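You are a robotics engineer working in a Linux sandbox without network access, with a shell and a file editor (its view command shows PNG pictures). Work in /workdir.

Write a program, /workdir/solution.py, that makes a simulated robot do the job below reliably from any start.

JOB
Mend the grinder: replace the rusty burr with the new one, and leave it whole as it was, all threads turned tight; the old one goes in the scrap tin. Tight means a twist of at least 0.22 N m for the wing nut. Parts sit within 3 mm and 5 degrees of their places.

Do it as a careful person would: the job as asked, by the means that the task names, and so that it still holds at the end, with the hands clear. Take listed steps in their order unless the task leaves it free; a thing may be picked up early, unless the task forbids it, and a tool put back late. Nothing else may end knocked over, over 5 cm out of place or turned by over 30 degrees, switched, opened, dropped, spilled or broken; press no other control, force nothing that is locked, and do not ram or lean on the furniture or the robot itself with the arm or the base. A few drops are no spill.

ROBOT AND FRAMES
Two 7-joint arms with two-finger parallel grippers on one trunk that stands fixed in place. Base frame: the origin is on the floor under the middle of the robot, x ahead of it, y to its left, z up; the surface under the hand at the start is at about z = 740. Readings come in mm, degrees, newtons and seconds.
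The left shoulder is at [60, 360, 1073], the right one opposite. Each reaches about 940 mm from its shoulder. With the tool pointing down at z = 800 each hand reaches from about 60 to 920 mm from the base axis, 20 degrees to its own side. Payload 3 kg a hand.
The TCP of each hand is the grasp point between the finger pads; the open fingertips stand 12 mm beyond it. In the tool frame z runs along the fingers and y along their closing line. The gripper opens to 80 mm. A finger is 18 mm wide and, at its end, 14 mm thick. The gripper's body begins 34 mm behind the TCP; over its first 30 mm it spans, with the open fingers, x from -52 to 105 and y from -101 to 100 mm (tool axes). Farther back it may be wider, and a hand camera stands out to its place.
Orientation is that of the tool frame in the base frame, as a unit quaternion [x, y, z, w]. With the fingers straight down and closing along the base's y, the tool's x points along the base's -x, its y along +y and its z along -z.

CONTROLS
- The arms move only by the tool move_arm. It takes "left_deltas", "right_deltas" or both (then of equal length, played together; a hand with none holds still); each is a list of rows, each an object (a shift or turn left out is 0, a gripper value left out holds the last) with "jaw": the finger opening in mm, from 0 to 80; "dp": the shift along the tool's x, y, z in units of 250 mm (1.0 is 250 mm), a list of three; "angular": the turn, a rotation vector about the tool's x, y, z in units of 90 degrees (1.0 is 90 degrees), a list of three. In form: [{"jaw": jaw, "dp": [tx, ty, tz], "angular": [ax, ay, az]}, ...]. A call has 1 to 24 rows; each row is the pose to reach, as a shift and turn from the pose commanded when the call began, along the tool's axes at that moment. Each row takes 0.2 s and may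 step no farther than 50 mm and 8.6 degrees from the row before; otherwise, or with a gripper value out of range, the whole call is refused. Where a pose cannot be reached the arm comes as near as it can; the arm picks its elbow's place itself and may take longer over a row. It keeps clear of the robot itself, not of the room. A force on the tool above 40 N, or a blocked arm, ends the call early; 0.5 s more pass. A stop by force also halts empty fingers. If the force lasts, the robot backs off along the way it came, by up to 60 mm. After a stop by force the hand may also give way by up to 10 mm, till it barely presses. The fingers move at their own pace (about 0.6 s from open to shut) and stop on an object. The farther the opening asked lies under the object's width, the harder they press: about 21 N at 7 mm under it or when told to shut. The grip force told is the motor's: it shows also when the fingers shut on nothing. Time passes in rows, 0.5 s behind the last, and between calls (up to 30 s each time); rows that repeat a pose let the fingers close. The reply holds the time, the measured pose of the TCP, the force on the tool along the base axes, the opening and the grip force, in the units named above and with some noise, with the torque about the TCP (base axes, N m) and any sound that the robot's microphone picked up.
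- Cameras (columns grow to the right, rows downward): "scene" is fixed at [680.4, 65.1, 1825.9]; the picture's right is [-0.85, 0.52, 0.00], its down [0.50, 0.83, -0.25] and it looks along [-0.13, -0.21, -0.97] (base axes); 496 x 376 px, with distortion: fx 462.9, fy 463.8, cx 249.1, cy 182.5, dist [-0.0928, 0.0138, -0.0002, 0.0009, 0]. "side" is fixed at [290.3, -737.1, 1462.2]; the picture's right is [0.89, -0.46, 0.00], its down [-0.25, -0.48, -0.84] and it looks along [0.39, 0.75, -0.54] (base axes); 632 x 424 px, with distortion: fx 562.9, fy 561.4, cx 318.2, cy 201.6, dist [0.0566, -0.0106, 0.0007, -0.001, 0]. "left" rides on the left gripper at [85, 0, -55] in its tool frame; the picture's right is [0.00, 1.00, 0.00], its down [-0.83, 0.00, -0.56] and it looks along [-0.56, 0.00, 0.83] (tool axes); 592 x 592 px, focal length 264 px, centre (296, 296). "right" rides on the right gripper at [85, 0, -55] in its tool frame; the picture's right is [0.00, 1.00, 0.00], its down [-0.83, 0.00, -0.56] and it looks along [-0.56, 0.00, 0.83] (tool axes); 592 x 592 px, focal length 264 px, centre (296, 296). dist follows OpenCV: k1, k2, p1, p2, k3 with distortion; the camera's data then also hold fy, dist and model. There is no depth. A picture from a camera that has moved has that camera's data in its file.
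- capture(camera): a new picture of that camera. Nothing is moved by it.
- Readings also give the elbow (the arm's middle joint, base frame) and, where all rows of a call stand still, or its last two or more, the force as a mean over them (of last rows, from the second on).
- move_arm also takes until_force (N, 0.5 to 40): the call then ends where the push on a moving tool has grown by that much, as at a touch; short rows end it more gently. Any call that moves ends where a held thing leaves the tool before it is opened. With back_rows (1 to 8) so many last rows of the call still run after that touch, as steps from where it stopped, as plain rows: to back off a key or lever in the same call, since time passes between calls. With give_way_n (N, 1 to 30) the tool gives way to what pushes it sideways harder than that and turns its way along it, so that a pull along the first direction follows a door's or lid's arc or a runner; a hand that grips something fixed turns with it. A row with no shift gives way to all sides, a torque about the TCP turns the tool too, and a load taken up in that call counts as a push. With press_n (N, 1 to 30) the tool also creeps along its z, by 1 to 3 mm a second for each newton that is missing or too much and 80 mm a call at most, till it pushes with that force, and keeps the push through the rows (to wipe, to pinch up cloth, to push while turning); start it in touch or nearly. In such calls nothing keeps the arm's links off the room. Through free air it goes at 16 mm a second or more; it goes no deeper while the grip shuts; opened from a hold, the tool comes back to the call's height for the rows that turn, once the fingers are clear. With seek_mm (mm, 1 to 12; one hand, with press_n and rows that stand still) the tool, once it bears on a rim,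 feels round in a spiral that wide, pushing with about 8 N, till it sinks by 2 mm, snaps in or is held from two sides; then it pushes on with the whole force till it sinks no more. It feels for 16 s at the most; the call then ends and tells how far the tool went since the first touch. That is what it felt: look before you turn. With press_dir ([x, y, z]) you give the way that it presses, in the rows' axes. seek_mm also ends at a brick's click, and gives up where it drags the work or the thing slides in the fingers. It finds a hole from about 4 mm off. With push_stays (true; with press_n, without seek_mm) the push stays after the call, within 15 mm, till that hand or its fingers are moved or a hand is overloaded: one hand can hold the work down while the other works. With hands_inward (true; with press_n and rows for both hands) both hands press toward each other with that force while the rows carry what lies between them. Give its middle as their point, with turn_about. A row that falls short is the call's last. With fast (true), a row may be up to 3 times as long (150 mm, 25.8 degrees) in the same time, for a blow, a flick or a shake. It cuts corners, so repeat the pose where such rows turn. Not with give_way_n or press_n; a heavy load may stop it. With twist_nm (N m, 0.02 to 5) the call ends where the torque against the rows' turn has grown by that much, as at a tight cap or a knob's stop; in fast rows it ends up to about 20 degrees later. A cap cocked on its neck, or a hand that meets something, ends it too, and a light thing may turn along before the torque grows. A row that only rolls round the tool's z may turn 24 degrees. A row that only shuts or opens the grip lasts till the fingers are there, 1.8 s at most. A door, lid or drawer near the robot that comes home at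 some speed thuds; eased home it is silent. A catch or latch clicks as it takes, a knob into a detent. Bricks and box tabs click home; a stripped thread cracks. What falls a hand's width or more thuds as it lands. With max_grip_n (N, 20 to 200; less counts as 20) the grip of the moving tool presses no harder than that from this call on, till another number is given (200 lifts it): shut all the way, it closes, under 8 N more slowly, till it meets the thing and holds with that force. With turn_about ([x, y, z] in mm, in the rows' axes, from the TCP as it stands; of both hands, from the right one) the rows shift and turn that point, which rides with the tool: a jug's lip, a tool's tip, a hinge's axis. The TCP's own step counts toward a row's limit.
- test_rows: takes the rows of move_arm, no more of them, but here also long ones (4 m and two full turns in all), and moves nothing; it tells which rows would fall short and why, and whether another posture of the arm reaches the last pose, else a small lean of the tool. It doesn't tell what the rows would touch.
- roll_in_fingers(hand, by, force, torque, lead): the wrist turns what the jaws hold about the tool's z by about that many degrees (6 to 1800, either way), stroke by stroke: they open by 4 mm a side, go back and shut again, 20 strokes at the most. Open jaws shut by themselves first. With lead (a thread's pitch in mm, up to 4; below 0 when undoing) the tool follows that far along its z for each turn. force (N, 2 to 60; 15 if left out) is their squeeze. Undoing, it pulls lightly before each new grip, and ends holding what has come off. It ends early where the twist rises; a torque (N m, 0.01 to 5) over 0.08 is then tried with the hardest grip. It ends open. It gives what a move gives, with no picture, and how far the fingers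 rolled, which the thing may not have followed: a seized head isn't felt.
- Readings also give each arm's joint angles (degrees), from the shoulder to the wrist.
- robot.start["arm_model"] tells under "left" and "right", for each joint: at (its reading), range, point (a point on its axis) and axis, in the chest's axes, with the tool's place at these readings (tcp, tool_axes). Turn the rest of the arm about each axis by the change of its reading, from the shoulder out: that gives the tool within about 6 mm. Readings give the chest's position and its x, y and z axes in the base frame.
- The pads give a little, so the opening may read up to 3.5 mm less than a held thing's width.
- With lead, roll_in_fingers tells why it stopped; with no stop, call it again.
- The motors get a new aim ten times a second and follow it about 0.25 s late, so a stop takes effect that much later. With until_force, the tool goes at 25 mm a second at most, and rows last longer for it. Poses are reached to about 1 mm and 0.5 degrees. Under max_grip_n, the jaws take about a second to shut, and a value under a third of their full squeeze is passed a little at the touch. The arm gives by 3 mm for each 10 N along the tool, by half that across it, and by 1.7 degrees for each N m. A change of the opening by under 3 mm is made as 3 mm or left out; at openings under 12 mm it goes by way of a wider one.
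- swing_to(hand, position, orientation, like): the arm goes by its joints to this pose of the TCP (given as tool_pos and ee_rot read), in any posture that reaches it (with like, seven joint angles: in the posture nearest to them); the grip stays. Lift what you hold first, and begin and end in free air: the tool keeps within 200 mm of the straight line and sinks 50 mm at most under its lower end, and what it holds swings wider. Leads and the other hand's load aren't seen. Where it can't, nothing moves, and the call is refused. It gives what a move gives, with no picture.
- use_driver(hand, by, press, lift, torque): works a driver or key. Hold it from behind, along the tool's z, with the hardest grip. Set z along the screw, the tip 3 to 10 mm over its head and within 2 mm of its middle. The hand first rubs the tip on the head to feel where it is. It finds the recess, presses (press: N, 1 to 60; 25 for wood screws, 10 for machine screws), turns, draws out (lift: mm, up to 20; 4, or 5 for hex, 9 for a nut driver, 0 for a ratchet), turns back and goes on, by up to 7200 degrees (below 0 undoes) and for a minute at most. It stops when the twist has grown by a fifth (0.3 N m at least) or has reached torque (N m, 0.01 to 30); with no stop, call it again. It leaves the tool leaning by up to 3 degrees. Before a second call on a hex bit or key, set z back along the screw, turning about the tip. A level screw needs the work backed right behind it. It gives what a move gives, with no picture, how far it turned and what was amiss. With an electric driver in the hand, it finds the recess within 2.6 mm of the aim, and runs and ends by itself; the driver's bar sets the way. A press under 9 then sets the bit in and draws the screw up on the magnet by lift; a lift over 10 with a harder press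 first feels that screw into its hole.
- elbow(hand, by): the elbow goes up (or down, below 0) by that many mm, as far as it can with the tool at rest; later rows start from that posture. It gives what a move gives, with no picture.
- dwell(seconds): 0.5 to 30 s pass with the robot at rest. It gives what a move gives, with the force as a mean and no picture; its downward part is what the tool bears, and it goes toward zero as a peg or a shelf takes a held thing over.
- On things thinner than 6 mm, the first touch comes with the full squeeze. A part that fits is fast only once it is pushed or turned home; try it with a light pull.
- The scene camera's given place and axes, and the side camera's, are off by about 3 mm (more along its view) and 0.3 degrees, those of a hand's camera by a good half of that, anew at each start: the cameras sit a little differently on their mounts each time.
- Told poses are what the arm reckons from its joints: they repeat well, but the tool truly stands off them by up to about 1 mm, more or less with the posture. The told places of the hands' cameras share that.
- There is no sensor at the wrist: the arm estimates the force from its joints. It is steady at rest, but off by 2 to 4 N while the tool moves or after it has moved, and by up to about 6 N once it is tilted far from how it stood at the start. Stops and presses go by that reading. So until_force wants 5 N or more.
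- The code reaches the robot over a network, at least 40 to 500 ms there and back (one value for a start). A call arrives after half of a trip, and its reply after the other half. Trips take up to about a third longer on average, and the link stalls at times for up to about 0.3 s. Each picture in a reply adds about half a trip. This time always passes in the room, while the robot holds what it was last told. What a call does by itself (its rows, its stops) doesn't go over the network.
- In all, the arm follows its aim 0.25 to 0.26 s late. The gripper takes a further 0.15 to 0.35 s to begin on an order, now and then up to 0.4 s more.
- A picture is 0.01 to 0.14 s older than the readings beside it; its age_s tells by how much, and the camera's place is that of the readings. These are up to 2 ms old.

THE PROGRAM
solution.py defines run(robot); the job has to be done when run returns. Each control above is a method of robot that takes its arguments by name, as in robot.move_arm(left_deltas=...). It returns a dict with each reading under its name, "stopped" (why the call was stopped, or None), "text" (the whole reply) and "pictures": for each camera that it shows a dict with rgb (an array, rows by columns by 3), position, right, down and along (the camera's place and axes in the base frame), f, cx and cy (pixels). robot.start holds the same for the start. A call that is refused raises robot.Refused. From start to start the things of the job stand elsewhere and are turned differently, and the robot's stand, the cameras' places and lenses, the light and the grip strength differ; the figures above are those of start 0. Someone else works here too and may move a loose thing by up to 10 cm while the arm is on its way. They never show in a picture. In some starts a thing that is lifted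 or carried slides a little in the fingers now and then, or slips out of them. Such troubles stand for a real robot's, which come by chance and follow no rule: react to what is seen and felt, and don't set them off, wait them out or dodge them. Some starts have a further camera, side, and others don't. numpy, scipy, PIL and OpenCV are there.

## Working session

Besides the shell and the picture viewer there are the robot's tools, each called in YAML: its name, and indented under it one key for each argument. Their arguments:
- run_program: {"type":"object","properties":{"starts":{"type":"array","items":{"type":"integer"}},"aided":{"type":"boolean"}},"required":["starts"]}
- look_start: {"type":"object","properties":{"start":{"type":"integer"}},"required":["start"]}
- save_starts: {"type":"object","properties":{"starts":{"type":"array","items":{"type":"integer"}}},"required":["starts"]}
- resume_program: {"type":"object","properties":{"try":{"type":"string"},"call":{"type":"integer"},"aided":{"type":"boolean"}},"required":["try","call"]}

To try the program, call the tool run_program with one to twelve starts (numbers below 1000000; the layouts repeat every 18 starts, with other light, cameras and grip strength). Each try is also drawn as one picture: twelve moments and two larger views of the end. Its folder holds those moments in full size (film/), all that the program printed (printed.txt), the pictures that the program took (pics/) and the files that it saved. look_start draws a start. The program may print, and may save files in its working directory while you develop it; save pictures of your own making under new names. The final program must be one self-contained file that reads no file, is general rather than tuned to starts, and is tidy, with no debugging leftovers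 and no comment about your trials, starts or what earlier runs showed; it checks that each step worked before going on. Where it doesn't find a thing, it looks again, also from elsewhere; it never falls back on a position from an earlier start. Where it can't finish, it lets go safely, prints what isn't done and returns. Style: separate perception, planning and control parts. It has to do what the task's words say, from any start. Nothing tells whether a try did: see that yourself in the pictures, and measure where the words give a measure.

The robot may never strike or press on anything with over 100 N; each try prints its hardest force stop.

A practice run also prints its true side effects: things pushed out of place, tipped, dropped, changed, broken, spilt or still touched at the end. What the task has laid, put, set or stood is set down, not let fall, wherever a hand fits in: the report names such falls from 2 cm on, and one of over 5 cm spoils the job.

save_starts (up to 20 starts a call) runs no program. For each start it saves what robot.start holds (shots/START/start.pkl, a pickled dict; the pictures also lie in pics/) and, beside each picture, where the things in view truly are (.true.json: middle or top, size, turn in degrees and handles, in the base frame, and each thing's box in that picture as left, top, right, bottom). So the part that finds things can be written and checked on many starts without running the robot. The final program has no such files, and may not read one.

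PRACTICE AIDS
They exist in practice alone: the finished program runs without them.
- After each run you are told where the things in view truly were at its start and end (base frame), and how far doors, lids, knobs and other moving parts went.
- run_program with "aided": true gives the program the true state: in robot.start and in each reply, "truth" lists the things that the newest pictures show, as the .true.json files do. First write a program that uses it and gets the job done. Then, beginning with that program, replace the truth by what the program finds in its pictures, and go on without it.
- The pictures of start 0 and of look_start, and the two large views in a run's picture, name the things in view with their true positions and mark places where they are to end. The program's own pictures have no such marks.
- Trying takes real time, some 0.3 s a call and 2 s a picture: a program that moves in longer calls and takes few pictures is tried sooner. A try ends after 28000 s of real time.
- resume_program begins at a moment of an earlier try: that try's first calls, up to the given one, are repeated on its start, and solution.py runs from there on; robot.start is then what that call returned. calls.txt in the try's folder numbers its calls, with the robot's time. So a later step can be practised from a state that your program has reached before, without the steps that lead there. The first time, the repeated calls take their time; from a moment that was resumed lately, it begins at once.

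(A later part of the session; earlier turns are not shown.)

```bash
cd /workdir && cat src/e_world.py
```

```text
# How far a thing may be from where it is thought to be: three shifts and three turns.
ON_TABLE = [4, 4, 0.7, 0.1, 0.1, 4]
ASKEW = [4, 4, 4, 8, 8, 8]
ON_SPINDLE = [0.6, 0.6, 2, 2, 2, 4]
IN_FINGERS = [1.0, 0.3, 0.25, 0.3, 1.0, 0.3]
SLID = [4, 0.3, 4, 0.5, 10, 0.5]


class Thing:
    """Something in the room, and where it is believed to be."""

    def __init__(self, name, shape, seat=None, colour='other', seen=0.42):
        self.name, self.shape, self.colour = name, shape, colour
        self.seat = seat                # the height of its foot in the grinder
        self.seen = seen                # the share of its edges that must show for it to count as seen
        self.pose = None                # None while it is in a hand or its place is unknown
        self.lost_at = None

    @property
    def middle(self):
        return carry(self.pose, self.shape.middle)

    @property
    def stands(self):
        return tilt_of(self.pose) < 10

    def lose(self, pose):
        """Note that it was last known at this pose and has to be looked for."""
        self.pose, self.lost_at = None, pose


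def best_turn(shape, pose, views, yaws, screens):
    """The pose, turned about the shape's own axis by the one of the yaws that suits the views best."""
    return max((search(alone(shape), pose @ turn(z=yaw), views, 0, [0], screens) for yaw in yaws),
               key=lambda found: found[0])[1]


def in_fingers(shape, held, views):
    """The pose in the tool of a held shape that was last at held, and the support for it."""
    views = [view.from_tool() for view in views]
    still = refine(alone(shape), held, views, IN_FINGERS, reach=2.5, pivot=np.zeros(3))
    angles = range(-24, 25, 3) if still[1] > 0.5 else range(-60, 61, 3)
    starts = [search(alone(shape), turn(y=angle) @ held, views, 11, [0], plane=(0, 2)) for angle in angles]
    slid = refine(alone(shape), max(starts, key=lambda start: start[0])[1], views, SLID, reach=2.5, pivot=np.zeros(3))
    return slid if slid[1] > still[1] + 0.02 else still


def lying(shape, pose, views, screens):
    """Fit a loose shape near a pose: flat on the table if it can be, else propped up on something.

    The flat sides of the tipped crank mirror the table and show fewer edges, which its support makes up for.
    """
    fits = []
    if tilt_of(pose) < 12:
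        fits.append(refine(alone(shape), upright(pose), views, ON_TABLE, screens, reach=3.0))
    if len(shape.rests) > 1:
        pivot = carry(pose, shape.middle)
        for reach in (5.0, 3.0):
            pose, support = refine(alone(shape), pose, views, ASKEW, screens, reach=reach, pivot=pivot)
        fits.append((pose, support - 0.05 * len(fits) + 0.06 * (shape is CRANK and tilt_of(pose) > 45)))
    return max(fits, key=lambda fit: fit[1])


class World:
    """What is known of the table and the things on it."""

    CELL = 5.0
    CORNER = np.array([150.0, -800.0])
    CELLS = (200, 300)

    def __init__(self):
        self.table = 740.0
        self.bare = np.zeros(self.CELLS, bool)
        self.axis = None                # the foot of the spindle, turned as the crank was found
        self.base, self.spindle = Thing('grinder', BASE, 0, 'blue', 0.3), Thing('spindle', SPINDLE, 0)
        self.old_burr, self.new_burr = Thing('rusty burr', BURR, 64), Thing('new burr', BURR, 64)
        self.runner, self.bell = Thing('runner', RUNNER, 77), Thing('bell', BELL, 60)
        self.crank, self.bush = Thing('crank', CRANK, 152), Thing('bush', BUSH, 165)
        self.nut = Thing('wing nut', NUT, 173)
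        self.tin = Thing('scrap tin', TIN, colour='red', seen=0.22)
        self.leaflet = Thing('leaflet', LEAFLET, colour='paper', seen=0.15)
        self.grinder = [self.base, self.spindle, self.old_burr, self.runner, self.bell, self.crank, self.bush, self.nut]
        self.things = self.grinder + [self.new_burr, self.tin, self.leaflet]

    def obstacles(self, *left_out):
        return [thing for thing in self.things if thing.pose is not None and thing not in left_out]

    def pieces(self, *left_out):
        return [(thing.shape, thing.pose) for thing in self.obstacles(*left_out)]

    def on_grinder(self, pose):
        return np.linalg.norm((pose - self.axis)[:2, 3]) < 12

    def beside(self, pose):
        """The things that something at this pose lies on, in or under."""
        return [thing for thing in self.obstacles() if np.linalg.norm((thing.pose - pose)[:2, 3]) < 22]

    def seat_of(self, part):
        """Where a part belongs in the grinder. The crank follows the square on the runner."""
        if part is self.crank and self.runner.pose is not None:
            turned = wrap(yaw_of(self.runner.pose) - yaw_of(self.axis), 90)
            return placed(self.axis @ turn(z=turned), self.runner.pose[:3, 3] + [0, 0, part.seat - self.runner.seat])
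        return self.spindle.pose @ shift(z=part.seat)

    @property
    def crank_turn(self):
        """How far anticlockwise the crank stands from where it was found."""
        return wrap(yaw_of(self.crank.pose) - yaw_of(self.axis))

    def seated(self, part):
        """Whether a part is down in its place. Until the nut clamps them, all but the bell may sit a little askew."""
        if part.pose is None or part is self.crank and abs(self.crank_turn) > 4.5:
            return False
        play = 2.2 if part is self.bell else 4.5
        return np.abs(part.pose - self.axis @ shift(z=part.seat))[:3, 3].max() < play and tilt_of(part.pose) < 2 * play

    def grid(self):
        """The middles of the cells of the table's map."""
        cells = np.moveaxis(np.indices(self.CELLS), 0, -1) * self.CELL + self.CORNER
        return np.dstack([cells, np.full(self.CELLS, self.table)])

    def map_table(self, view):
        """Mark the cells where the view shows the bare table, or a known thing on it other than the leaflet."""
        bare = (view.colours['table'] | view.covered(self.pieces(self.leaflet))) & ~view.covered(view.screens)
        self.bare |= view.sample(bare, self.grid()) > 0.5

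    def table_top(self):
        """The mask of the cells that lie within the outline of the table."""
        outlines = cv2.findContours(self.bare.astype(np.uint8), cv2.RETR_EXTERNAL, cv2.CHAIN_APPROX_SIMPLE)[0]
        return cv2.fillConvexPoly(np.zeros(self.CELLS, np.uint8), cv2.convexHull(max(outlines, key=cv2.contourArea)), 1)

    def patches(self, thing, view):
        """Places where the view shows something of the thing's colour and size that no known thing explains."""
        places = self.grid() + [0, 0, min(thing.shape.height / 2, 25)]
        coloured = view.colours[thing.colour] & ~view.covered(view.screens)
        shown = view.sample(coloured & ~view.covered(self.pieces(thing)), places)
        if thing.lost_at is not None:   # it may have come to lie in the tin or on the grinder's foot
            shown += view.sample(coloured & ~view.covered(self.pieces(thing, self.tin, self.base)), places)
            shown *= np.where(self.bare, 0.5, 0.25)
        spread = thing.shape.radius / 2 / self.CELL
        near, far = (cv2.GaussianBlur(shown * self.table_top(), (0, 0), spread * scale) for scale in (0.8, 2.4))
        peaks = (near - far == cv2.dilate(near - far, np.ones((7, 7)))) & (near - far > 0.07)
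        return list(places[peaks][np.argsort((far - near)[peaks])[:8]])

    def presence(self, thing, pose, view):
        """How far (0 to 1) the view bears out that something other than the table fills the thing's outline."""
        points = carry(pose, thing.shape.skin)
        filled = view.sample(~view.colours['table'], points[None])[0] * view.shows(points, self.pieces(thing))
        return min(1.0, filled.mean() / 0.45)

    def candidates(self, thing, view, places, shapes=None):
        """Poses in which the view may show a thing that rests near one of the places, with scores; the best first."""
        shape, known, found = thing.shape, self.pieces(thing), []
        for place, rest in itertools.product(places, shape.rests):
            period = shape.period if tilt_of(rest) % 180 < 1 else 360
            pose = shift(*(place - carry(rest, shape.middle))[:2], self.table) @ rest
            yaws = np.arange(0, max(period, 1), 6)
            score, pose = search(shapes or alone(shape), pose, [view], 15 + shape.radius / 3, yaws, known)
            found.append((score * self.presence(thing, pose, view), pose))
        return sorted(found, key=lambda candidate: -candidate[0])

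    def spot(self, thing, views, shapes=None):
        """Search the views for a thing that stands on the table; its pose or None."""
        found = [each for view in views for each in self.candidates(thing, view, self.patches(thing, view), shapes)]
        standing = [pose for _, pose in sorted(found, key=lambda candidate: -candidate[0]) if tilt_of(pose) < 1]
        fits = [refine(shapes or alone(thing.shape), pose, views, ON_TABLE, self.pieces(thing), reach=3.0)
                for pose in standing[:5]]
        pose, support = max(fits, key=lambda fit: fit[1], default=(None, 0.0))
        return pose if support > thing.seen else None

    def leads(self, thing, view):
        """The places where the view may show a lost thing, the likeliest first; it is unlikely to have gone far."""
        rated = [(score * np.exp(-np.linalg.norm((pose - thing.lost_at)[:2, 3]) / 800), carry(pose, thing.shape.middle))
                 for score, pose in self.candidates(thing, view, self.patches(thing, view))]
        return [place for score, place in sorted(rated, key=lambda lead: -lead[0]) if score > thing.seen / 2]

    def locate(self, thing, views, place):
        """Work out from close views how a thing lies near a place; returns its pose and the support for that."""
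        fits = []
        for view in views:
            for _, pose in self.candidates(thing, view, [place])[:3]:
                ray = view.eye - carry(pose, thing.shape.middle)
                starts = [shift(*ray * rise / ray[2]) @ pose for rise in (0, 8)]
                fits += [lying(thing.shape, start, views, self.pieces(thing)) for start in starts]
        fits = [(pose, support * np.mean([self.presence(thing, pose, view) for view in views]))
                for pose, support in fits]
        pose, support = max(fits, key=lambda fit: fit[1])
        return self.right_side_up(thing, pose, views[-1]), support

    def right_side_up(self, thing, pose, view):
        """A ring's outline is the same either way up; the new burr's upper side is told by its grooves."""
        if thing.shape not in (BURR, BUSH):
            return pose
        flip = shift(z=thing.shape.height) @ turn(x=180)
        top = pose if tilt_of(pose) < 90 else pose @ flip
        if thing is not self.new_burr or tilt_of(top) > 45:
            return top
        return top if view.ripple(top @ shift(z=BURR.height), (15, 19, 23)) > 0.06 else top @ flip

    def spot_grinder(self, views):
        """Find the whole grinder."""
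        body = alone(BASE) + [(BELL, shift(z=self.bell.seat)), (BUSH, shift(z=self.bush.seat))]
        pose = self.spot(self.base, views, body)
        if pose is not None:
            self.base.pose = self.axis = pose
            self.measure_grinder(views)

    def measure_grinder(self, views):
        """Fit the whole grinder, with the turns of its crank and its nut; it also tells the height of the table."""
        def best_turn_of(part, yaws):
            pose = best_turn(part.shape, self.axis @ shift(z=part.seat), views, yaws, [])
            return turn(z=yaw_of(pose) - yaw_of(self.axis))

        turns = {self.base: best_turn_of(self.base, yaw_of(self.base.pose) - yaw_of(self.axis) + np.array([0, 180])),
                 self.crank: best_turn_of(self.crank, range(0, 360, 4)),
                 self.nut: best_turn_of(self.nut, range(0, 180, 4))}
        parts = [self.base, self.bell, self.crank, self.bush, self.nut]
        group = [(part.shape, shift(z=part.seat) @ turns.get(part, np.eye(4))) for part in parts]
        pose = upright(refine(group, self.axis, views, [4, 4, 4, 0.01, 0.01, 2])[0])
        for part in self.grinder:
            part.pose = pose @ shift(z=part.seat) @ turns.get(part, turns[self.crank])
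        self.follow(self.crank, views)
        self.axis = self.spindle.pose = placed(turn(z=yaw_of(self.crank.pose)), pose[:3, 3])
        self.table = pose[2, 3]

    def spot_leaflet(self, views):
        """Find the leaflet, which stands near the grinder and faces the robot, by the outline of its paper."""
        views = [view.only('paper') for view in views]
        known = self.pieces(self.leaflet)
        rough = []
        for view in views:
            rows, columns = np.nonzero((view.image[..., 0] > 0) & ~view.covered(known + view.screens))
            places = view.at_height(np.c_[columns, rows][::20], self.table + 80)
            rough += list(places[np.linalg.norm(places - self.base.middle, axis=1) < 450])
        if rough:
            pose = shift(*np.median(rough, axis=0)[:2], self.table) @ turn(z=-90)
            pose = search(alone(LEAFLET), pose, views, 150, np.arange(-30, 31, 3), known)[1]
            pose, support = refine(alone(LEAFLET), pose, views, [8, 8, 0.1, 0.01, 0.01, 2], known)
            self.leaflet.pose = pose if support > self.leaflet.seen else None

    def survey(self, views):
        """Find in the views what is still missing; returns the things that remain so."""
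        for view in views:
            self.map_table(view)
        if self.base.pose is None:
            self.spot_grinder(views)
        if self.leaflet.pose is None and self.base.pose is not None:
            self.spot_leaflet(views)
        for thing in (self.tin, self.new_burr):
            if thing.pose is None:
                thing.pose = self.spot(thing, views)
        for view in views:
            self.map_table(view)
        return [thing for thing in (self.base, self.leaflet, self.tin, self.new_burr) if thing.pose is None]

    def follow(self, thing, views):
        """Bring the pose of a thing up to date from views of its place; returns whether it is there."""
        shape, pose, known = thing.shape, thing.pose, self.pieces(thing)
        half = shape.period // 2
        if self.on_grinder(pose):
            pose = best_turn(shape, pose, views, range(-half, half + 1, 3), known)
            rises = np.outer(np.arange(-5, 5.1, 0.5), -DOWN)
            other = shift(*rises[edge_scores([(shape, pose)], views, rises, known).argmax()]) @ pose
            same, other = (refine(alone(shape), start, views, ON_SPINDLE, known, reach=3.0) for start in (pose, other))
            pose, support = other if other[1] > same[1] + 0.05 else same
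        else:
            half = min(half, 45) if thing.stands and shape is not CRANK else 15
            pose = search(alone(shape), pose, views, 20, range(-half, half + 1, 3), known)[1]
            pose, support = lying(shape, pose, views, known)
        if support > thing.seen:
            thing.pose = upright(pose) if tilt_of(pose) < (2 if self.on_grinder(pose) else 4) else pose
        return support > thing.seen

    def on_spindle(self, part, views):
        """Look whether a lost part is on the spindle, where the crank may hang askew; returns whether it is there."""
        known, half = self.pieces(part), part.shape.period // 2
        starts = []
        for rise, droop in itertools.product(range(0, 16, 3), (0, 8, 16) if part is self.crank else (0,)):
            for yaw in range(-half, half + 1, 4):
                pose = self.axis @ shift(z=part.seat + rise) @ turn(z=yaw) @ turn(y=droop)
                starts.append(search(alone(part.shape), pose, views[:2], 0, [0], known))
        starts.sort(key=lambda start: -start[0])
        fits = [refine(alone(part.shape), pose, views, ON_SPINDLE, known, reach=3.0) for _, pose in starts[:5]]
        pose, support = max(fits, key=lambda fit: fit[1])
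        if support > part.seen:
            part.pose = pose
        return support > part.seen

    def on_bell(self, burr, views):
        """Look whether a lost burr lies on top of the bell; returns whether it does."""
        known = self.pieces(burr)
        pose = search(alone(BURR), upright(self.bell.pose) @ shift(z=BELL.height), views, 18, [0], known)[1]
        pose, support = refine(alone(BURR), pose, views, ON_TABLE, known, reach=3.0)
        if support > burr.seen + 0.1:
            burr.pose = self.right_side_up(burr, upright(pose), views[-1])
        return burr.pose is not None

    def sight_spindle(self, views):
        """Measure the spindle as the arm reckons it in the posture from which the views were taken.

        All that shows of the grinder gives its height; where its tip shows well, that gives its place more closely.
        """
        built = self.beside(self.axis)
        group = [(thing.shape, placed(upright(inverse(self.axis) @ thing.pose), [0, 0, thing.seat])) for thing in built]
        rough, support = refine(group, self.axis, views, [1.5, 1.5, 2, 0.01, 0.01, 0.01], self.pieces(*built), 6.0)
        if support < 0.3 or np.linalg.norm((rough - self.axis)[:3, 3]) < 2:
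            rough = self.axis
        pose, support = refine(alone(SPINDLE), rough, views, [1, 1, 0.7, 0.01, 0.01, 0.01], self.pieces(self.spindle),
                               reach=3.0, pivot=carry(rough, [0, 0, SPINDLE.height]))
        self.spindle.pose = pose if support > self.spindle.seen else rough
```

run_program:
  starts: [199,200,201,202,203,204,205,206,207,208,209,210]

```text
start 199: the program ran to its end; ended at 1421 s after 589 calls; force stops 0; side effects: none; picture: runs/075_start199/film.png
truly, at the start (base frame, mm): burr middle [673.0, -58.0, 746.0], turned -116.0 degrees; grinder runner middle [720.0, -190.0, 861.0], turned -90.0 degrees; grinder bell middle [720.0, -190.0, 841.0], turned -90.0 degrees; grinder crank middle [720.0, -223.0, 916.0], turned -90.0 degrees; brass bush middle [720.0, -190.0, 909.0], turned -90.0 degrees; wing nut middle [720.0, -190.0, 924.0], turned -90.0 degrees; scrap tin top [660.0, 109.0, 744.0], turned -93.0 degrees
truly, at the end (base frame, mm): burr middle [720.0, -190.0, 811.0], turned -164.0 degrees; grinder runner middle [720.0, -189.0, 861.0], turned -91.0 degrees; grinder bell middle [720.0, -189.0, 841.0], turned -100.0 degrees; grinder crank middle [719.0, -222.0, 916.0], turned -92.0 degrees; brass bush middle [721.0, -189.0, 909.0], turned -45.0 degrees; wing nut middle [720.0, -190.0, 924.0], turned 18.0 degrees; rusty burr middle [662.0, 108.0, 750.0], turned -33.0 degrees; scrap tin top [661.0, 109.0, 744.0], turned -93.0 degrees; folded teal t-shirt middle [572.0, 705.0, 771.0], turned -89.0 degrees; folded teal t-shirt middle [575.0, 710.0, 750.0], turned -91.0 degrees
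fit the bush: the bush is not where it was
screw the wing nut tight: the wing nut slipped
Done: the new burr is fitted, the nut is tight and the rusty burr is in the tin.

start 200: the program ran to its end; ended at 1285 s after 533 calls; force stops 0; side effects: none; picture: runs/075_start200/film.png
truly, at the start (base frame, mm): burr middle [587.0, -51.0, 746.0], turned 151.0 degrees; grinder runner middle [670.0, -140.0, 861.0], turned -90.0 degrees; grinder bell middle [670.0, -140.0, 841.0], turned -90.0 degrees; grinder crank middle [670.0, -173.0, 916.0], turned -90.0 degrees; brass bush middle [670.0, -140.0, 909.0], turned -90.0 degrees; wing nut middle [670.0, -140.0, 924.0], turned -90.0 degrees; scrap tin top [721.0, 159.0, 744.0], turned -111.0 degrees
truly, at the end (base frame, mm): burr middle [670.0, -140.0, 811.0], turned -164.0 degrees; grinder runner middle [670.0, -139.0, 861.0], turned -90.0 degrees; grinder bell middle [670.0, -139.0, 841.0], turned -91.0 degrees; grinder crank middle [669.0, -172.0, 916.0], turned -91.0 degrees; brass bush middle [671.0, -140.0, 909.0], turned -91.0 degrees; wing nut middle [670.0, -140.0, 924.0], turned 24.0 degrees; rusty burr middle [724.0, 159.0, 750.0], turned -21.0 degrees; scrap tin top [721.0, 159.0, 744.0], turned -111.0 degrees; folded teal t-shirt middle [522.0, 755.0, 771.0], turned -89.0 degrees; folded teal t-shirt middle [525.0, 759.0, 750.0], turned -91.0 degrees
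take off the crank: the crank slipped
Done: the new burr is fitted, the nut is tight and the rusty burr is in the tin.

start 201: the program ran to its end; ended at 1213 s after 524 calls; force stops 0; side effects: none; picture: runs/075_start201/film.png
truly, at the start (base frame, mm): burr middle [660.0, -1.0, 746.0], turned 137.0 degrees; grinder runner middle [670.0, -140.0, 861.0], turned -90.0 degrees; grinder bell middle [670.0, -140.0, 841.0], turned -90.0 degrees; grinder crank middle [670.0, -173.0, 916.0], turned -90.0 degrees; brass bush middle [670.0, -140.0, 909.0], turned -90.0 degrees; wing nut middle [670.0, -140.0, 924.0], turned -90.0 degrees; scrap tin top [669.0, 149.0, 744.0], turned -56.0 degrees; scrap tin middle [669.0, 149.0, 752.0], turned -56.0 degrees
truly, at the end (base frame, mm): burr middle [670.0, -140.0, 811.0], turned 136.0 degrees; grinder runner middle [670.0, -139.0, 861.0], turned -90.0 degrees; grinder bell middle [671.0, -140.0, 841.0], turned -97.0 degrees; grinder crank middle [670.0, -172.0, 916.0], turned -91.0 degrees; brass bush middle [671.0, -139.0, 909.0], turned -92.0 degrees; wing nut middle [670.0, -140.0, 924.0], turned 179.0 degrees; rusty burr middle [670.0, 150.0, 750.0], turned 0.0 degrees; scrap tin top [669.0, 149.0, 744.0], turned -56.0 degrees; folded teal t-shirt middle [522.0, 755.0, 771.0], turned -89.0 degrees; folded teal t-shirt middle [525.0, 760.0, 750.0], turned -91.0 degrees
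put the rusty burr in the tin: the rusty burr had shifted
Done: the new burr is fitted, the nut is tight and the rusty burr is in the tin.

start 202: the program ran to its end; ended at 1296 s after 534 calls; force stops 0; side effects: none; picture: runs/075_start202/film.png
truly, at the start (base frame, mm): burr middle [696.0, -278.0, 746.0], turned 20.0 degrees; grinder runner middle [720.0, -90.0, 861.0], turned -90.0 degrees; grinder bell middle [720.0, -90.0, 841.0], turned -90.0 degrees; grinder crank middle [720.0, -123.0, 916.0], turned -90.0 degrees; brass bush middle [720.0, -90.0, 909.0], turned -90.0 degrees; wing nut middle [720.0, -90.0, 924.0], turned -90.0 degrees; scrap tin top [600.0, 115.0, 744.0], turned 24.0 degrees; scrap tin middle [600.0, 115.0, 752.0], turned 24.0 degrees
truly, at the end (base frame, mm): burr middle [720.0, -90.0, 811.0], turned -10.0 degrees; grinder runner middle [721.0, -89.0, 861.0], turned -91.0 degrees; grinder bell middle [721.0, -90.0, 841.0], turned -88.0 degrees; grinder crank middle [720.0, -122.0, 916.0], turned -92.0 degrees; brass bush middle [721.0, -90.0, 909.0], turned -92.0 degrees; wing nut middle [720.0, -90.0, 924.0], turned 27.0 degrees; rusty burr middle [598.0, 116.0, 750.0], turned -22.0 degrees; scrap tin top [600.0, 115.0, 744.0], turned 24.0 degrees
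fit the bush: the hand was held up on its way
Done: the new burr is fitted, the nut is tight and the rusty burr is in the tin.

start 203: the program ran to its end; ended at 1416 s after 549 calls; force stops 0; side effects: none; picture: runs/075_start203/film.png
truly, at the start (base frame, mm): burr middle [787.0, -152.0, 746.0], turned 124.0 degrees; grinder runner middle [670.0, -140.0, 861.0], turned -90.0 degrees; grinder bell middle [670.0, -140.0, 841.0], turned -90.0 degrees; grinder crank middle [670.0, -173.0, 916.0], turned -90.0 degrees; brass bush middle [670.0, -140.0, 909.0], turned -90.0 degrees; wing nut middle [670.0, -140.0, 924.0], turned -90.0 degrees; scrap tin top [746.0, 172.0, 744.0], turned -128.0 degrees
truly, at the end (base frame, mm): burr middle [670.0, -139.0, 811.0], turned 120.0 degrees; grinder runner middle [670.0, -140.0, 861.0], turned -90.0 degrees; grinder bell middle [671.0, -140.0, 841.0], turned -97.0 degrees; grinder crank middle [670.0, -173.0, 916.0], turned -90.0 degrees; brass bush middle [671.0, -140.0, 909.0], turned -91.0 degrees; wing nut middle [670.0, -140.0, 924.0], turned -158.0 degrees; rusty burr middle [746.0, 172.0, 750.0], turned 7.0 degrees; scrap tin top [746.0, 172.0, 744.0], turned -128.0 degrees
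take off the wing nut: the wing nut slipped
Done: the new burr is fitted, the nut is tight and the rusty burr is in the tin.

start 204: the program ran to its end; ended at 1285 s after 533 calls; force stops 0; side effects: none; picture: runs/075_start204/film.png
truly, at the start (base frame, mm): burr middle [532.0, -215.0, 746.0], turned 25.0 degrees; grinder runner middle [670.0, -190.0, 861.0], turned -90.0 degrees; grinder bell middle [670.0, -190.0, 841.0], turned -90.0 degrees; grinder crank middle [670.0, -223.0, 916.0], turned -90.0 degrees; brass bush middle [670.0, -190.0, 909.0], turned -90.0 degrees; wing nut middle [670.0, -190.0, 924.0], turned -90.0 degrees; scrap tin top [776.0, 107.0, 744.0], turned -89.0 degrees; scrap tin middle [776.0, 107.0, 752.0], turned -89.0 degrees
truly, at the end (base frame, mm): burr middle [669.0, -189.0, 811.0], turned 37.0 degrees; grinder runner middle [670.0, -189.0, 861.0], turned -91.0 degrees; grinder bell middle [671.0, -190.0, 841.0], turned -91.0 degrees; grinder crank middle [669.0, -222.0, 916.0], turned -91.0 degrees; brass bush middle [671.0, -189.0, 909.0], turned -92.0 degrees; wing nut middle [670.0, -190.0, 924.0], turned 170.0 degrees; rusty burr middle [777.0, 108.0, 750.0], turned -74.0 degrees; scrap tin top [776.0, 107.0, 744.0], turned -89.0 degrees; folded teal t-shirt middle [522.0, 705.0, 771.0], turned -89.0 degrees; folded teal t-shirt middle [525.0, 710.0, 750.0], turned -91.0 degrees
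fit the runner: the runner slipped
Done: the new burr is fitted, the nut is tight and the rusty burr is in the tin.

start 205: the program ran to its end; ended at 1359 s after 533 calls; force stops 0; side effects: none; picture: runs/075_start205/film.png
truly, at the start (base frame, mm): burr middle [567.0, -90.0, 746.0], turned 137.0 degrees; grinder runner middle [720.0, -190.0, 861.0], turned -90.0 degrees; grinder bell middle [720.0, -190.0, 841.0], turned -90.0 degrees; grinder crank middle [720.0, -223.0, 916.0], turned -90.0 degrees; brass bush middle [720.0, -190.0, 909.0], turned -90.0 degrees; wing nut middle [720.0, -190.0, 924.0], turned -90.0 degrees; scrap tin top [677.0, 141.0, 744.0], turned -94.0 degrees; scrap tin middle [677.0, 141.0, 752.0], turned -94.0 degrees
truly, at the end (base frame, mm): burr middle [720.0, -189.0, 811.0], turned 97.0 degrees; grinder runner middle [720.0, -190.0, 861.0], turned -91.0 degrees; grinder bell middle [720.0, -191.0, 841.0], turned -90.0 degrees; grinder crank middle [720.0, -223.0, 916.0], turned -91.0 degrees; brass bush middle [721.0, -190.0, 909.0], turned -92.0 degrees; wing nut middle [720.0, -190.0, 924.0], turned 20.0 degrees; rusty burr middle [678.0, 141.0, 750.0], turned 41.0 degrees; scrap tin top [677.0, 141.0, 744.0], turned -94.0 degrees; folded teal t-shirt middle [572.0, 705.0, 771.0], turned -89.0 degrees; folded teal t-shirt middle [575.0, 709.0, 750.0], turned -91.0 degrees
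Done: the new burr is fitted, the nut is tight and the rusty burr is in the tin.

start 206: the program ran to its end; ended at 1500 s after 639 calls; force stops 0; side effects: none; picture: runs/075_start206/film.png
truly, at the start (base frame, mm): burr middle [626.0, -137.0, 746.0], turned 144.0 degrees; grinder runner middle [720.0, 10.0, 861.0], turned -90.0 degrees; grinder bell middle [720.0, 10.0, 841.0], turned -90.0 degrees; grinder crank middle [720.0, -23.0, 916.0], turned -90.0 degrees; brass bush middle [720.0, 10.0, 909.0], turned -90.0 degrees; wing nut middle [720.0, 10.0, 924.0], turned -90.0 degrees; scrap tin top [661.0, 217.0, 744.0], turned -109.0 degrees; scrap tin middle [661.0, 217.0, 752.0], turned -109.0 degrees
truly, at the end (base frame, mm): burr middle [720.0, 10.0, 811.0], turned 114.0 degrees; grinder runner middle [720.0, 10.0, 861.0], turned -90.0 degrees; grinder bell middle [721.0, 10.0, 841.0], turned -110.0 degrees; grinder crank middle [721.0, -22.0, 916.0], turned -90.0 degrees; brass bush middle [721.0, 11.0, 909.0], turned -2.0 degrees; wing nut middle [720.0, 10.0, 924.0], turned 40.0 degrees; rusty burr middle [662.0, 218.0, 750.0], turned -4.0 degrees; scrap tin top [661.0, 217.0, 744.0], turned -109.0 degrees; folded teal t-shirt middle [572.0, 905.0, 771.0], turned -89.0 degrees
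take off the wing nut: the wing nut slipped
take off the wing nut: the wing nut slipped
take off the bell: the bell slipped
fit the bush: the bush slipped
Done: the new burr is fitted, the nut is tight and the rusty burr is in the tin.
withdraw: the hand was held up on its way

start 207: the program ran to its end; ended at 1660 s after 632 calls; force stops 0; side effects: none; picture: runs/075_start207/film.png
truly, at the start (base frame, mm): burr middle [748.0, 0.0, 746.0], turned -33.0 degrees; grinder runner middle [770.0, -140.0, 861.0], turned -90.0 degrees; grinder bell middle [770.0, -140.0, 841.0], turned -90.0 degrees; grinder crank middle [770.0, -173.0, 916.0], turned -90.0 degrees; brass bush middle [770.0, -140.0, 909.0], turned -90.0 degrees; wing nut middle [770.0, -140.0, 924.0], turned -90.0 degrees; scrap tin top [759.0, 181.0, 744.0], turned -80.0 degrees
truly, at the end (base frame, mm): burr middle [771.0, -139.0, 811.0], turned -43.0 degrees; grinder runner middle [770.0, -140.0, 861.0], turned 90.0 degrees; grinder bell middle [771.0, -139.0, 841.0], turned -89.0 degrees; grinder crank middle [771.0, -173.0, 916.0], turned -90.0 degrees; brass bush middle [771.0, -139.0, 909.0], turned -91.0 degrees; wing nut middle [770.0, -140.0, 924.0], turned 81.0 degrees; rusty burr middle [759.0, 182.0, 750.0], turned -47.0 degrees; scrap tin top [759.0, 181.0, 744.0], turned -80.0 degrees; folded teal t-shirt middle [622.0, 755.0, 771.0], turned -89.0 degrees; folded teal t-shirt middle [625.0, 760.0, 750.0], turned -91.0 degrees
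take off the wing nut: the wing nut slipped
take off the bell: the bell slipped
take off the runner: the runner slipped
fit the new burr: the new burr slipped
Done: the new burr is fitted, the nut is tight and the rusty burr is in the tin.

start 208: the program ran to its end; ended at 1246 s after 523 calls; force stops 0; side effects: none; picture: runs/075_start208/film.png
truly, at the start (base frame, mm): burr middle [806.0, -142.0, 746.0], turned -36.0 degrees; grinder runner middle [720.0, -190.0, 861.0], turned -90.0 degrees; grinder bell middle [720.0, -190.0, 841.0], turned -90.0 degrees; grinder crank middle [720.0, -223.0, 916.0], turned -90.0 degrees; brass bush middle [720.0, -190.0, 909.0], turned -90.0 degrees; wing nut middle [720.0, -190.0, 924.0], turned -90.0 degrees; scrap tin top [755.0, 93.0, 744.0], turned -80.0 degrees; scrap tin middle [755.0, 93.0, 752.0], turned -80.0 degrees
truly, at the end (base frame, mm): burr middle [720.0, -189.0, 811.0], turned 159.0 degrees; grinder runner middle [720.0, -189.0, 861.0], turned -90.0 degrees; grinder bell middle [721.0, -190.0, 841.0], turned -96.0 degrees; grinder crank middle [720.0, -222.0, 916.0], turned -90.0 degrees; brass bush middle [721.0, -190.0, 909.0], turned -91.0 degrees; wing nut middle [720.0, -190.0, 924.0], turned 14.0 degrees; rusty burr middle [755.0, 93.0, 750.0], turned -50.0 degrees; scrap tin top [755.0, 93.0, 744.0], turned -80.0 degrees; folded teal t-shirt middle [572.0, 705.0, 771.0], turned -89.0 degrees; folded teal t-shirt middle [575.0, 709.0, 750.0], turned -91.0 degrees
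Done: the new burr is fitted, the nut is tight and the rusty burr is in the tin.

start 209: the program ran to its end; ended at 1335 s after 573 calls; force stops 0; side effects: none; picture: runs/075_start209/film.png
truly, at the start (base frame, mm): burr middle [611.0, -137.0, 746.0], turned -69.0 degrees; grinder runner middle [820.0, -140.0, 861.0], turned -90.0 degrees; grinder bell middle [820.0, -140.0, 841.0], turned -90.0 degrees; grinder crank middle [820.0, -173.0, 916.0], turned -90.0 degrees; brass bush middle [820.0, -140.0, 909.0], turned -90.0 degrees; wing nut middle [820.0, -140.0, 924.0], turned -90.0 degrees; scrap tin top [756.0, -2.0, 744.0], turned -169.0 degrees
truly, at the end (base frame, mm): burr middle [820.0, -139.0, 811.0], turned -104.0 degrees; grinder runner middle [820.0, -139.0, 861.0], turned -90.0 degrees; grinder bell middle [820.0, -140.0, 841.0], turned -82.0 degrees; grinder crank middle [820.0, -172.0, 916.0], turned -91.0 degrees; brass bush middle [821.0, -140.0, 909.0], turned -57.0 degrees; wing nut middle [820.0, -140.0, 924.0], turned 16.0 degrees; rusty burr middle [758.0, 1.0, 750.0], turned -64.0 degrees; scrap tin top [756.0, -2.0, 744.0], turned -169.0 degrees; folded teal t-shirt middle [672.0, 756.0, 771.0], turned -89.0 degrees; folded teal t-shirt middle [675.0, 760.0, 750.0], turned -91.0 degrees
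take off the crank: the crank slipped
fit the bush: the bush slipped
Done: the new burr is fitted, the nut is tight and the rusty burr is in the tin.

start 210: the program ran to its end; ended at 1587 s after 616 calls; force stops 0; side effects: none; picture: runs/075_start210/film.png
truly, at the start (base frame, mm): burr middle [607.0, -71.0, 746.0], turned 165.0 degrees; grinder runner middle [670.0, -190.0, 861.0], turned -90.0 degrees; grinder bell middle [670.0, -190.0, 841.0], turned -90.0 degrees; grinder crank middle [670.0, -223.0, 916.0], turned -90.0 degrees; brass bush middle [670.0, -190.0, 909.0], turned -90.0 degrees; wing nut middle [670.0, -190.0, 924.0], turned -90.0 degrees; scrap tin top [775.0, 82.0, 744.0], turned -65.0 degrees; scrap tin middle [775.0, 82.0, 752.0], turned -65.0 degrees
truly, at the end (base frame, mm): burr middle [670.0, -189.0, 811.0], turned 142.0 degrees; grinder runner middle [669.0, -190.0, 861.0], turned -90.0 degrees; grinder bell middle [671.0, -190.0, 841.0], turned -105.0 degrees; grinder crank middle [670.0, -223.0, 916.0], turned -90.0 degrees; brass bush middle [671.0, -190.0, 909.0], turned -91.0 degrees; wing nut middle [670.0, -190.0, 924.0], turned -161.0 degrees; rusty burr middle [776.0, 83.0, 750.0], turned 85.0 degrees; scrap tin top [776.0, 82.0, 744.0], turned -65.0 degrees; folded teal t-shirt middle [522.0, 705.0, 771.0], turned -89.0 degrees; folded teal t-shirt middle [525.0, 709.0, 750.0], turned -91.0 degrees
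put the rusty burr in the tin: there is no room for the hand with the rusty burr as it is held
put the rusty burr in the tin: there is no room for the hand with the rusty burr as it is held
fit the runner: the runner is not where it was
fit the bell: the bell slipped
fit the bell: the hand was held up on its way
fit the bell: the bell had to be pushed into the open
Done: the new burr is fitted, the nut is tight and the rusty burr is in the tin.
```

```bash
cd /workdir && cmp solution.py solution_059.py && cmp solution.py runs/075_start210/solution.py && cmp solution.py runs/059_start187/solution.py && echo "same file"; echo "slips: $(cat runs/059_start*/printed.txt runs/075_start*/printed.txt | grep -c slipped) in $(grep -l slipped runs/059_start*/printed.txt runs/075_start*/printed.txt | wc -l) tries"; echo "done: $(grep -l '^Done' runs/059_start*/printed.txt runs/075_start*/printed.txt | wc -l)"; cat runs/059_start*/printed.txt runs/075_start*/printed.txt | grep -v -E "slipped|^Done" | sort | uniq -c
```

```text
same file
slips: 21 in 13 tries
done: 24
      1 fit the bell: the bell had to be pushed into the open
      1 fit the bell: the hand was held up on its way
      1 fit the bush: the bush is not where it was
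      1 fit the bush: the hand was held up on its way
      1 fit the new burr: the hand was held up on its way
      1 fit the runner: the runner is not where it was
      1 put the rusty burr in the tin: the rusty burr had shifted
      2 put the rusty burr in the tin: there is no room for the hand with the rusty burr as it is held
      4 withdraw: the hand was held up on its way
```

View /workdir/runs/075_start210/film.png

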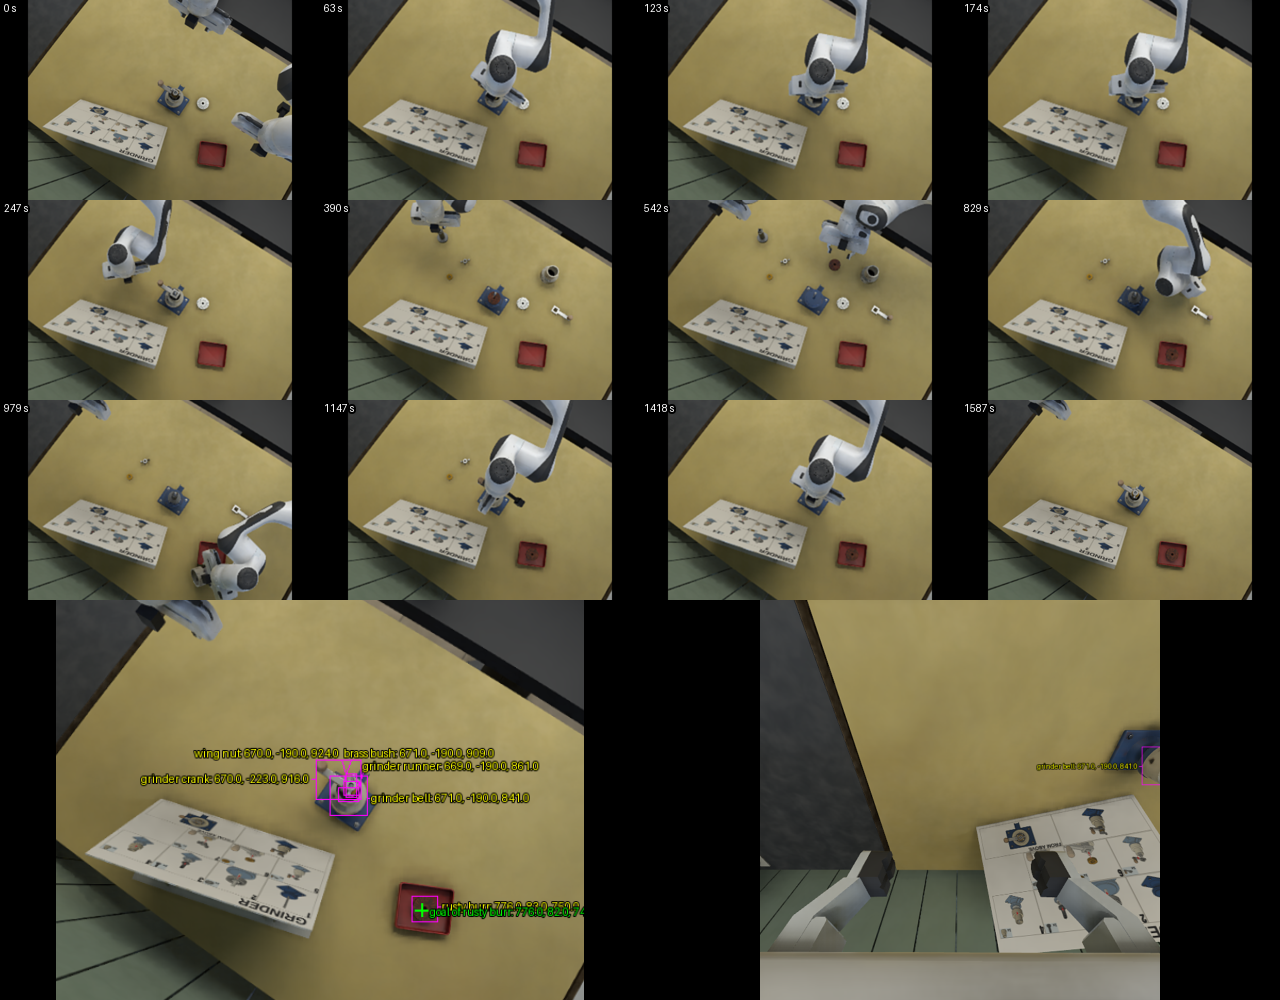

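View /workdir/runs/075_start207/film.png

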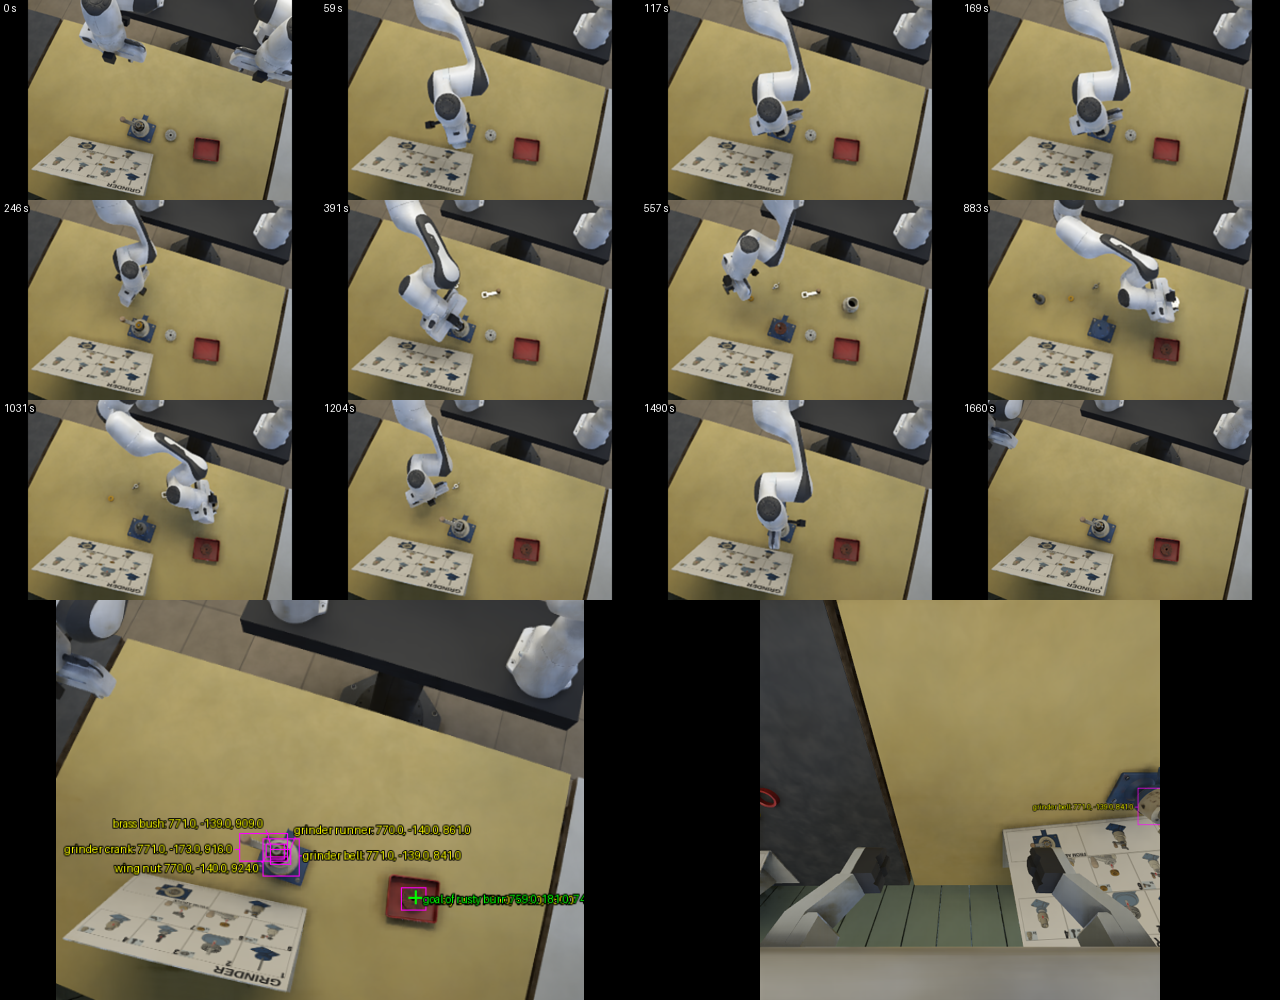

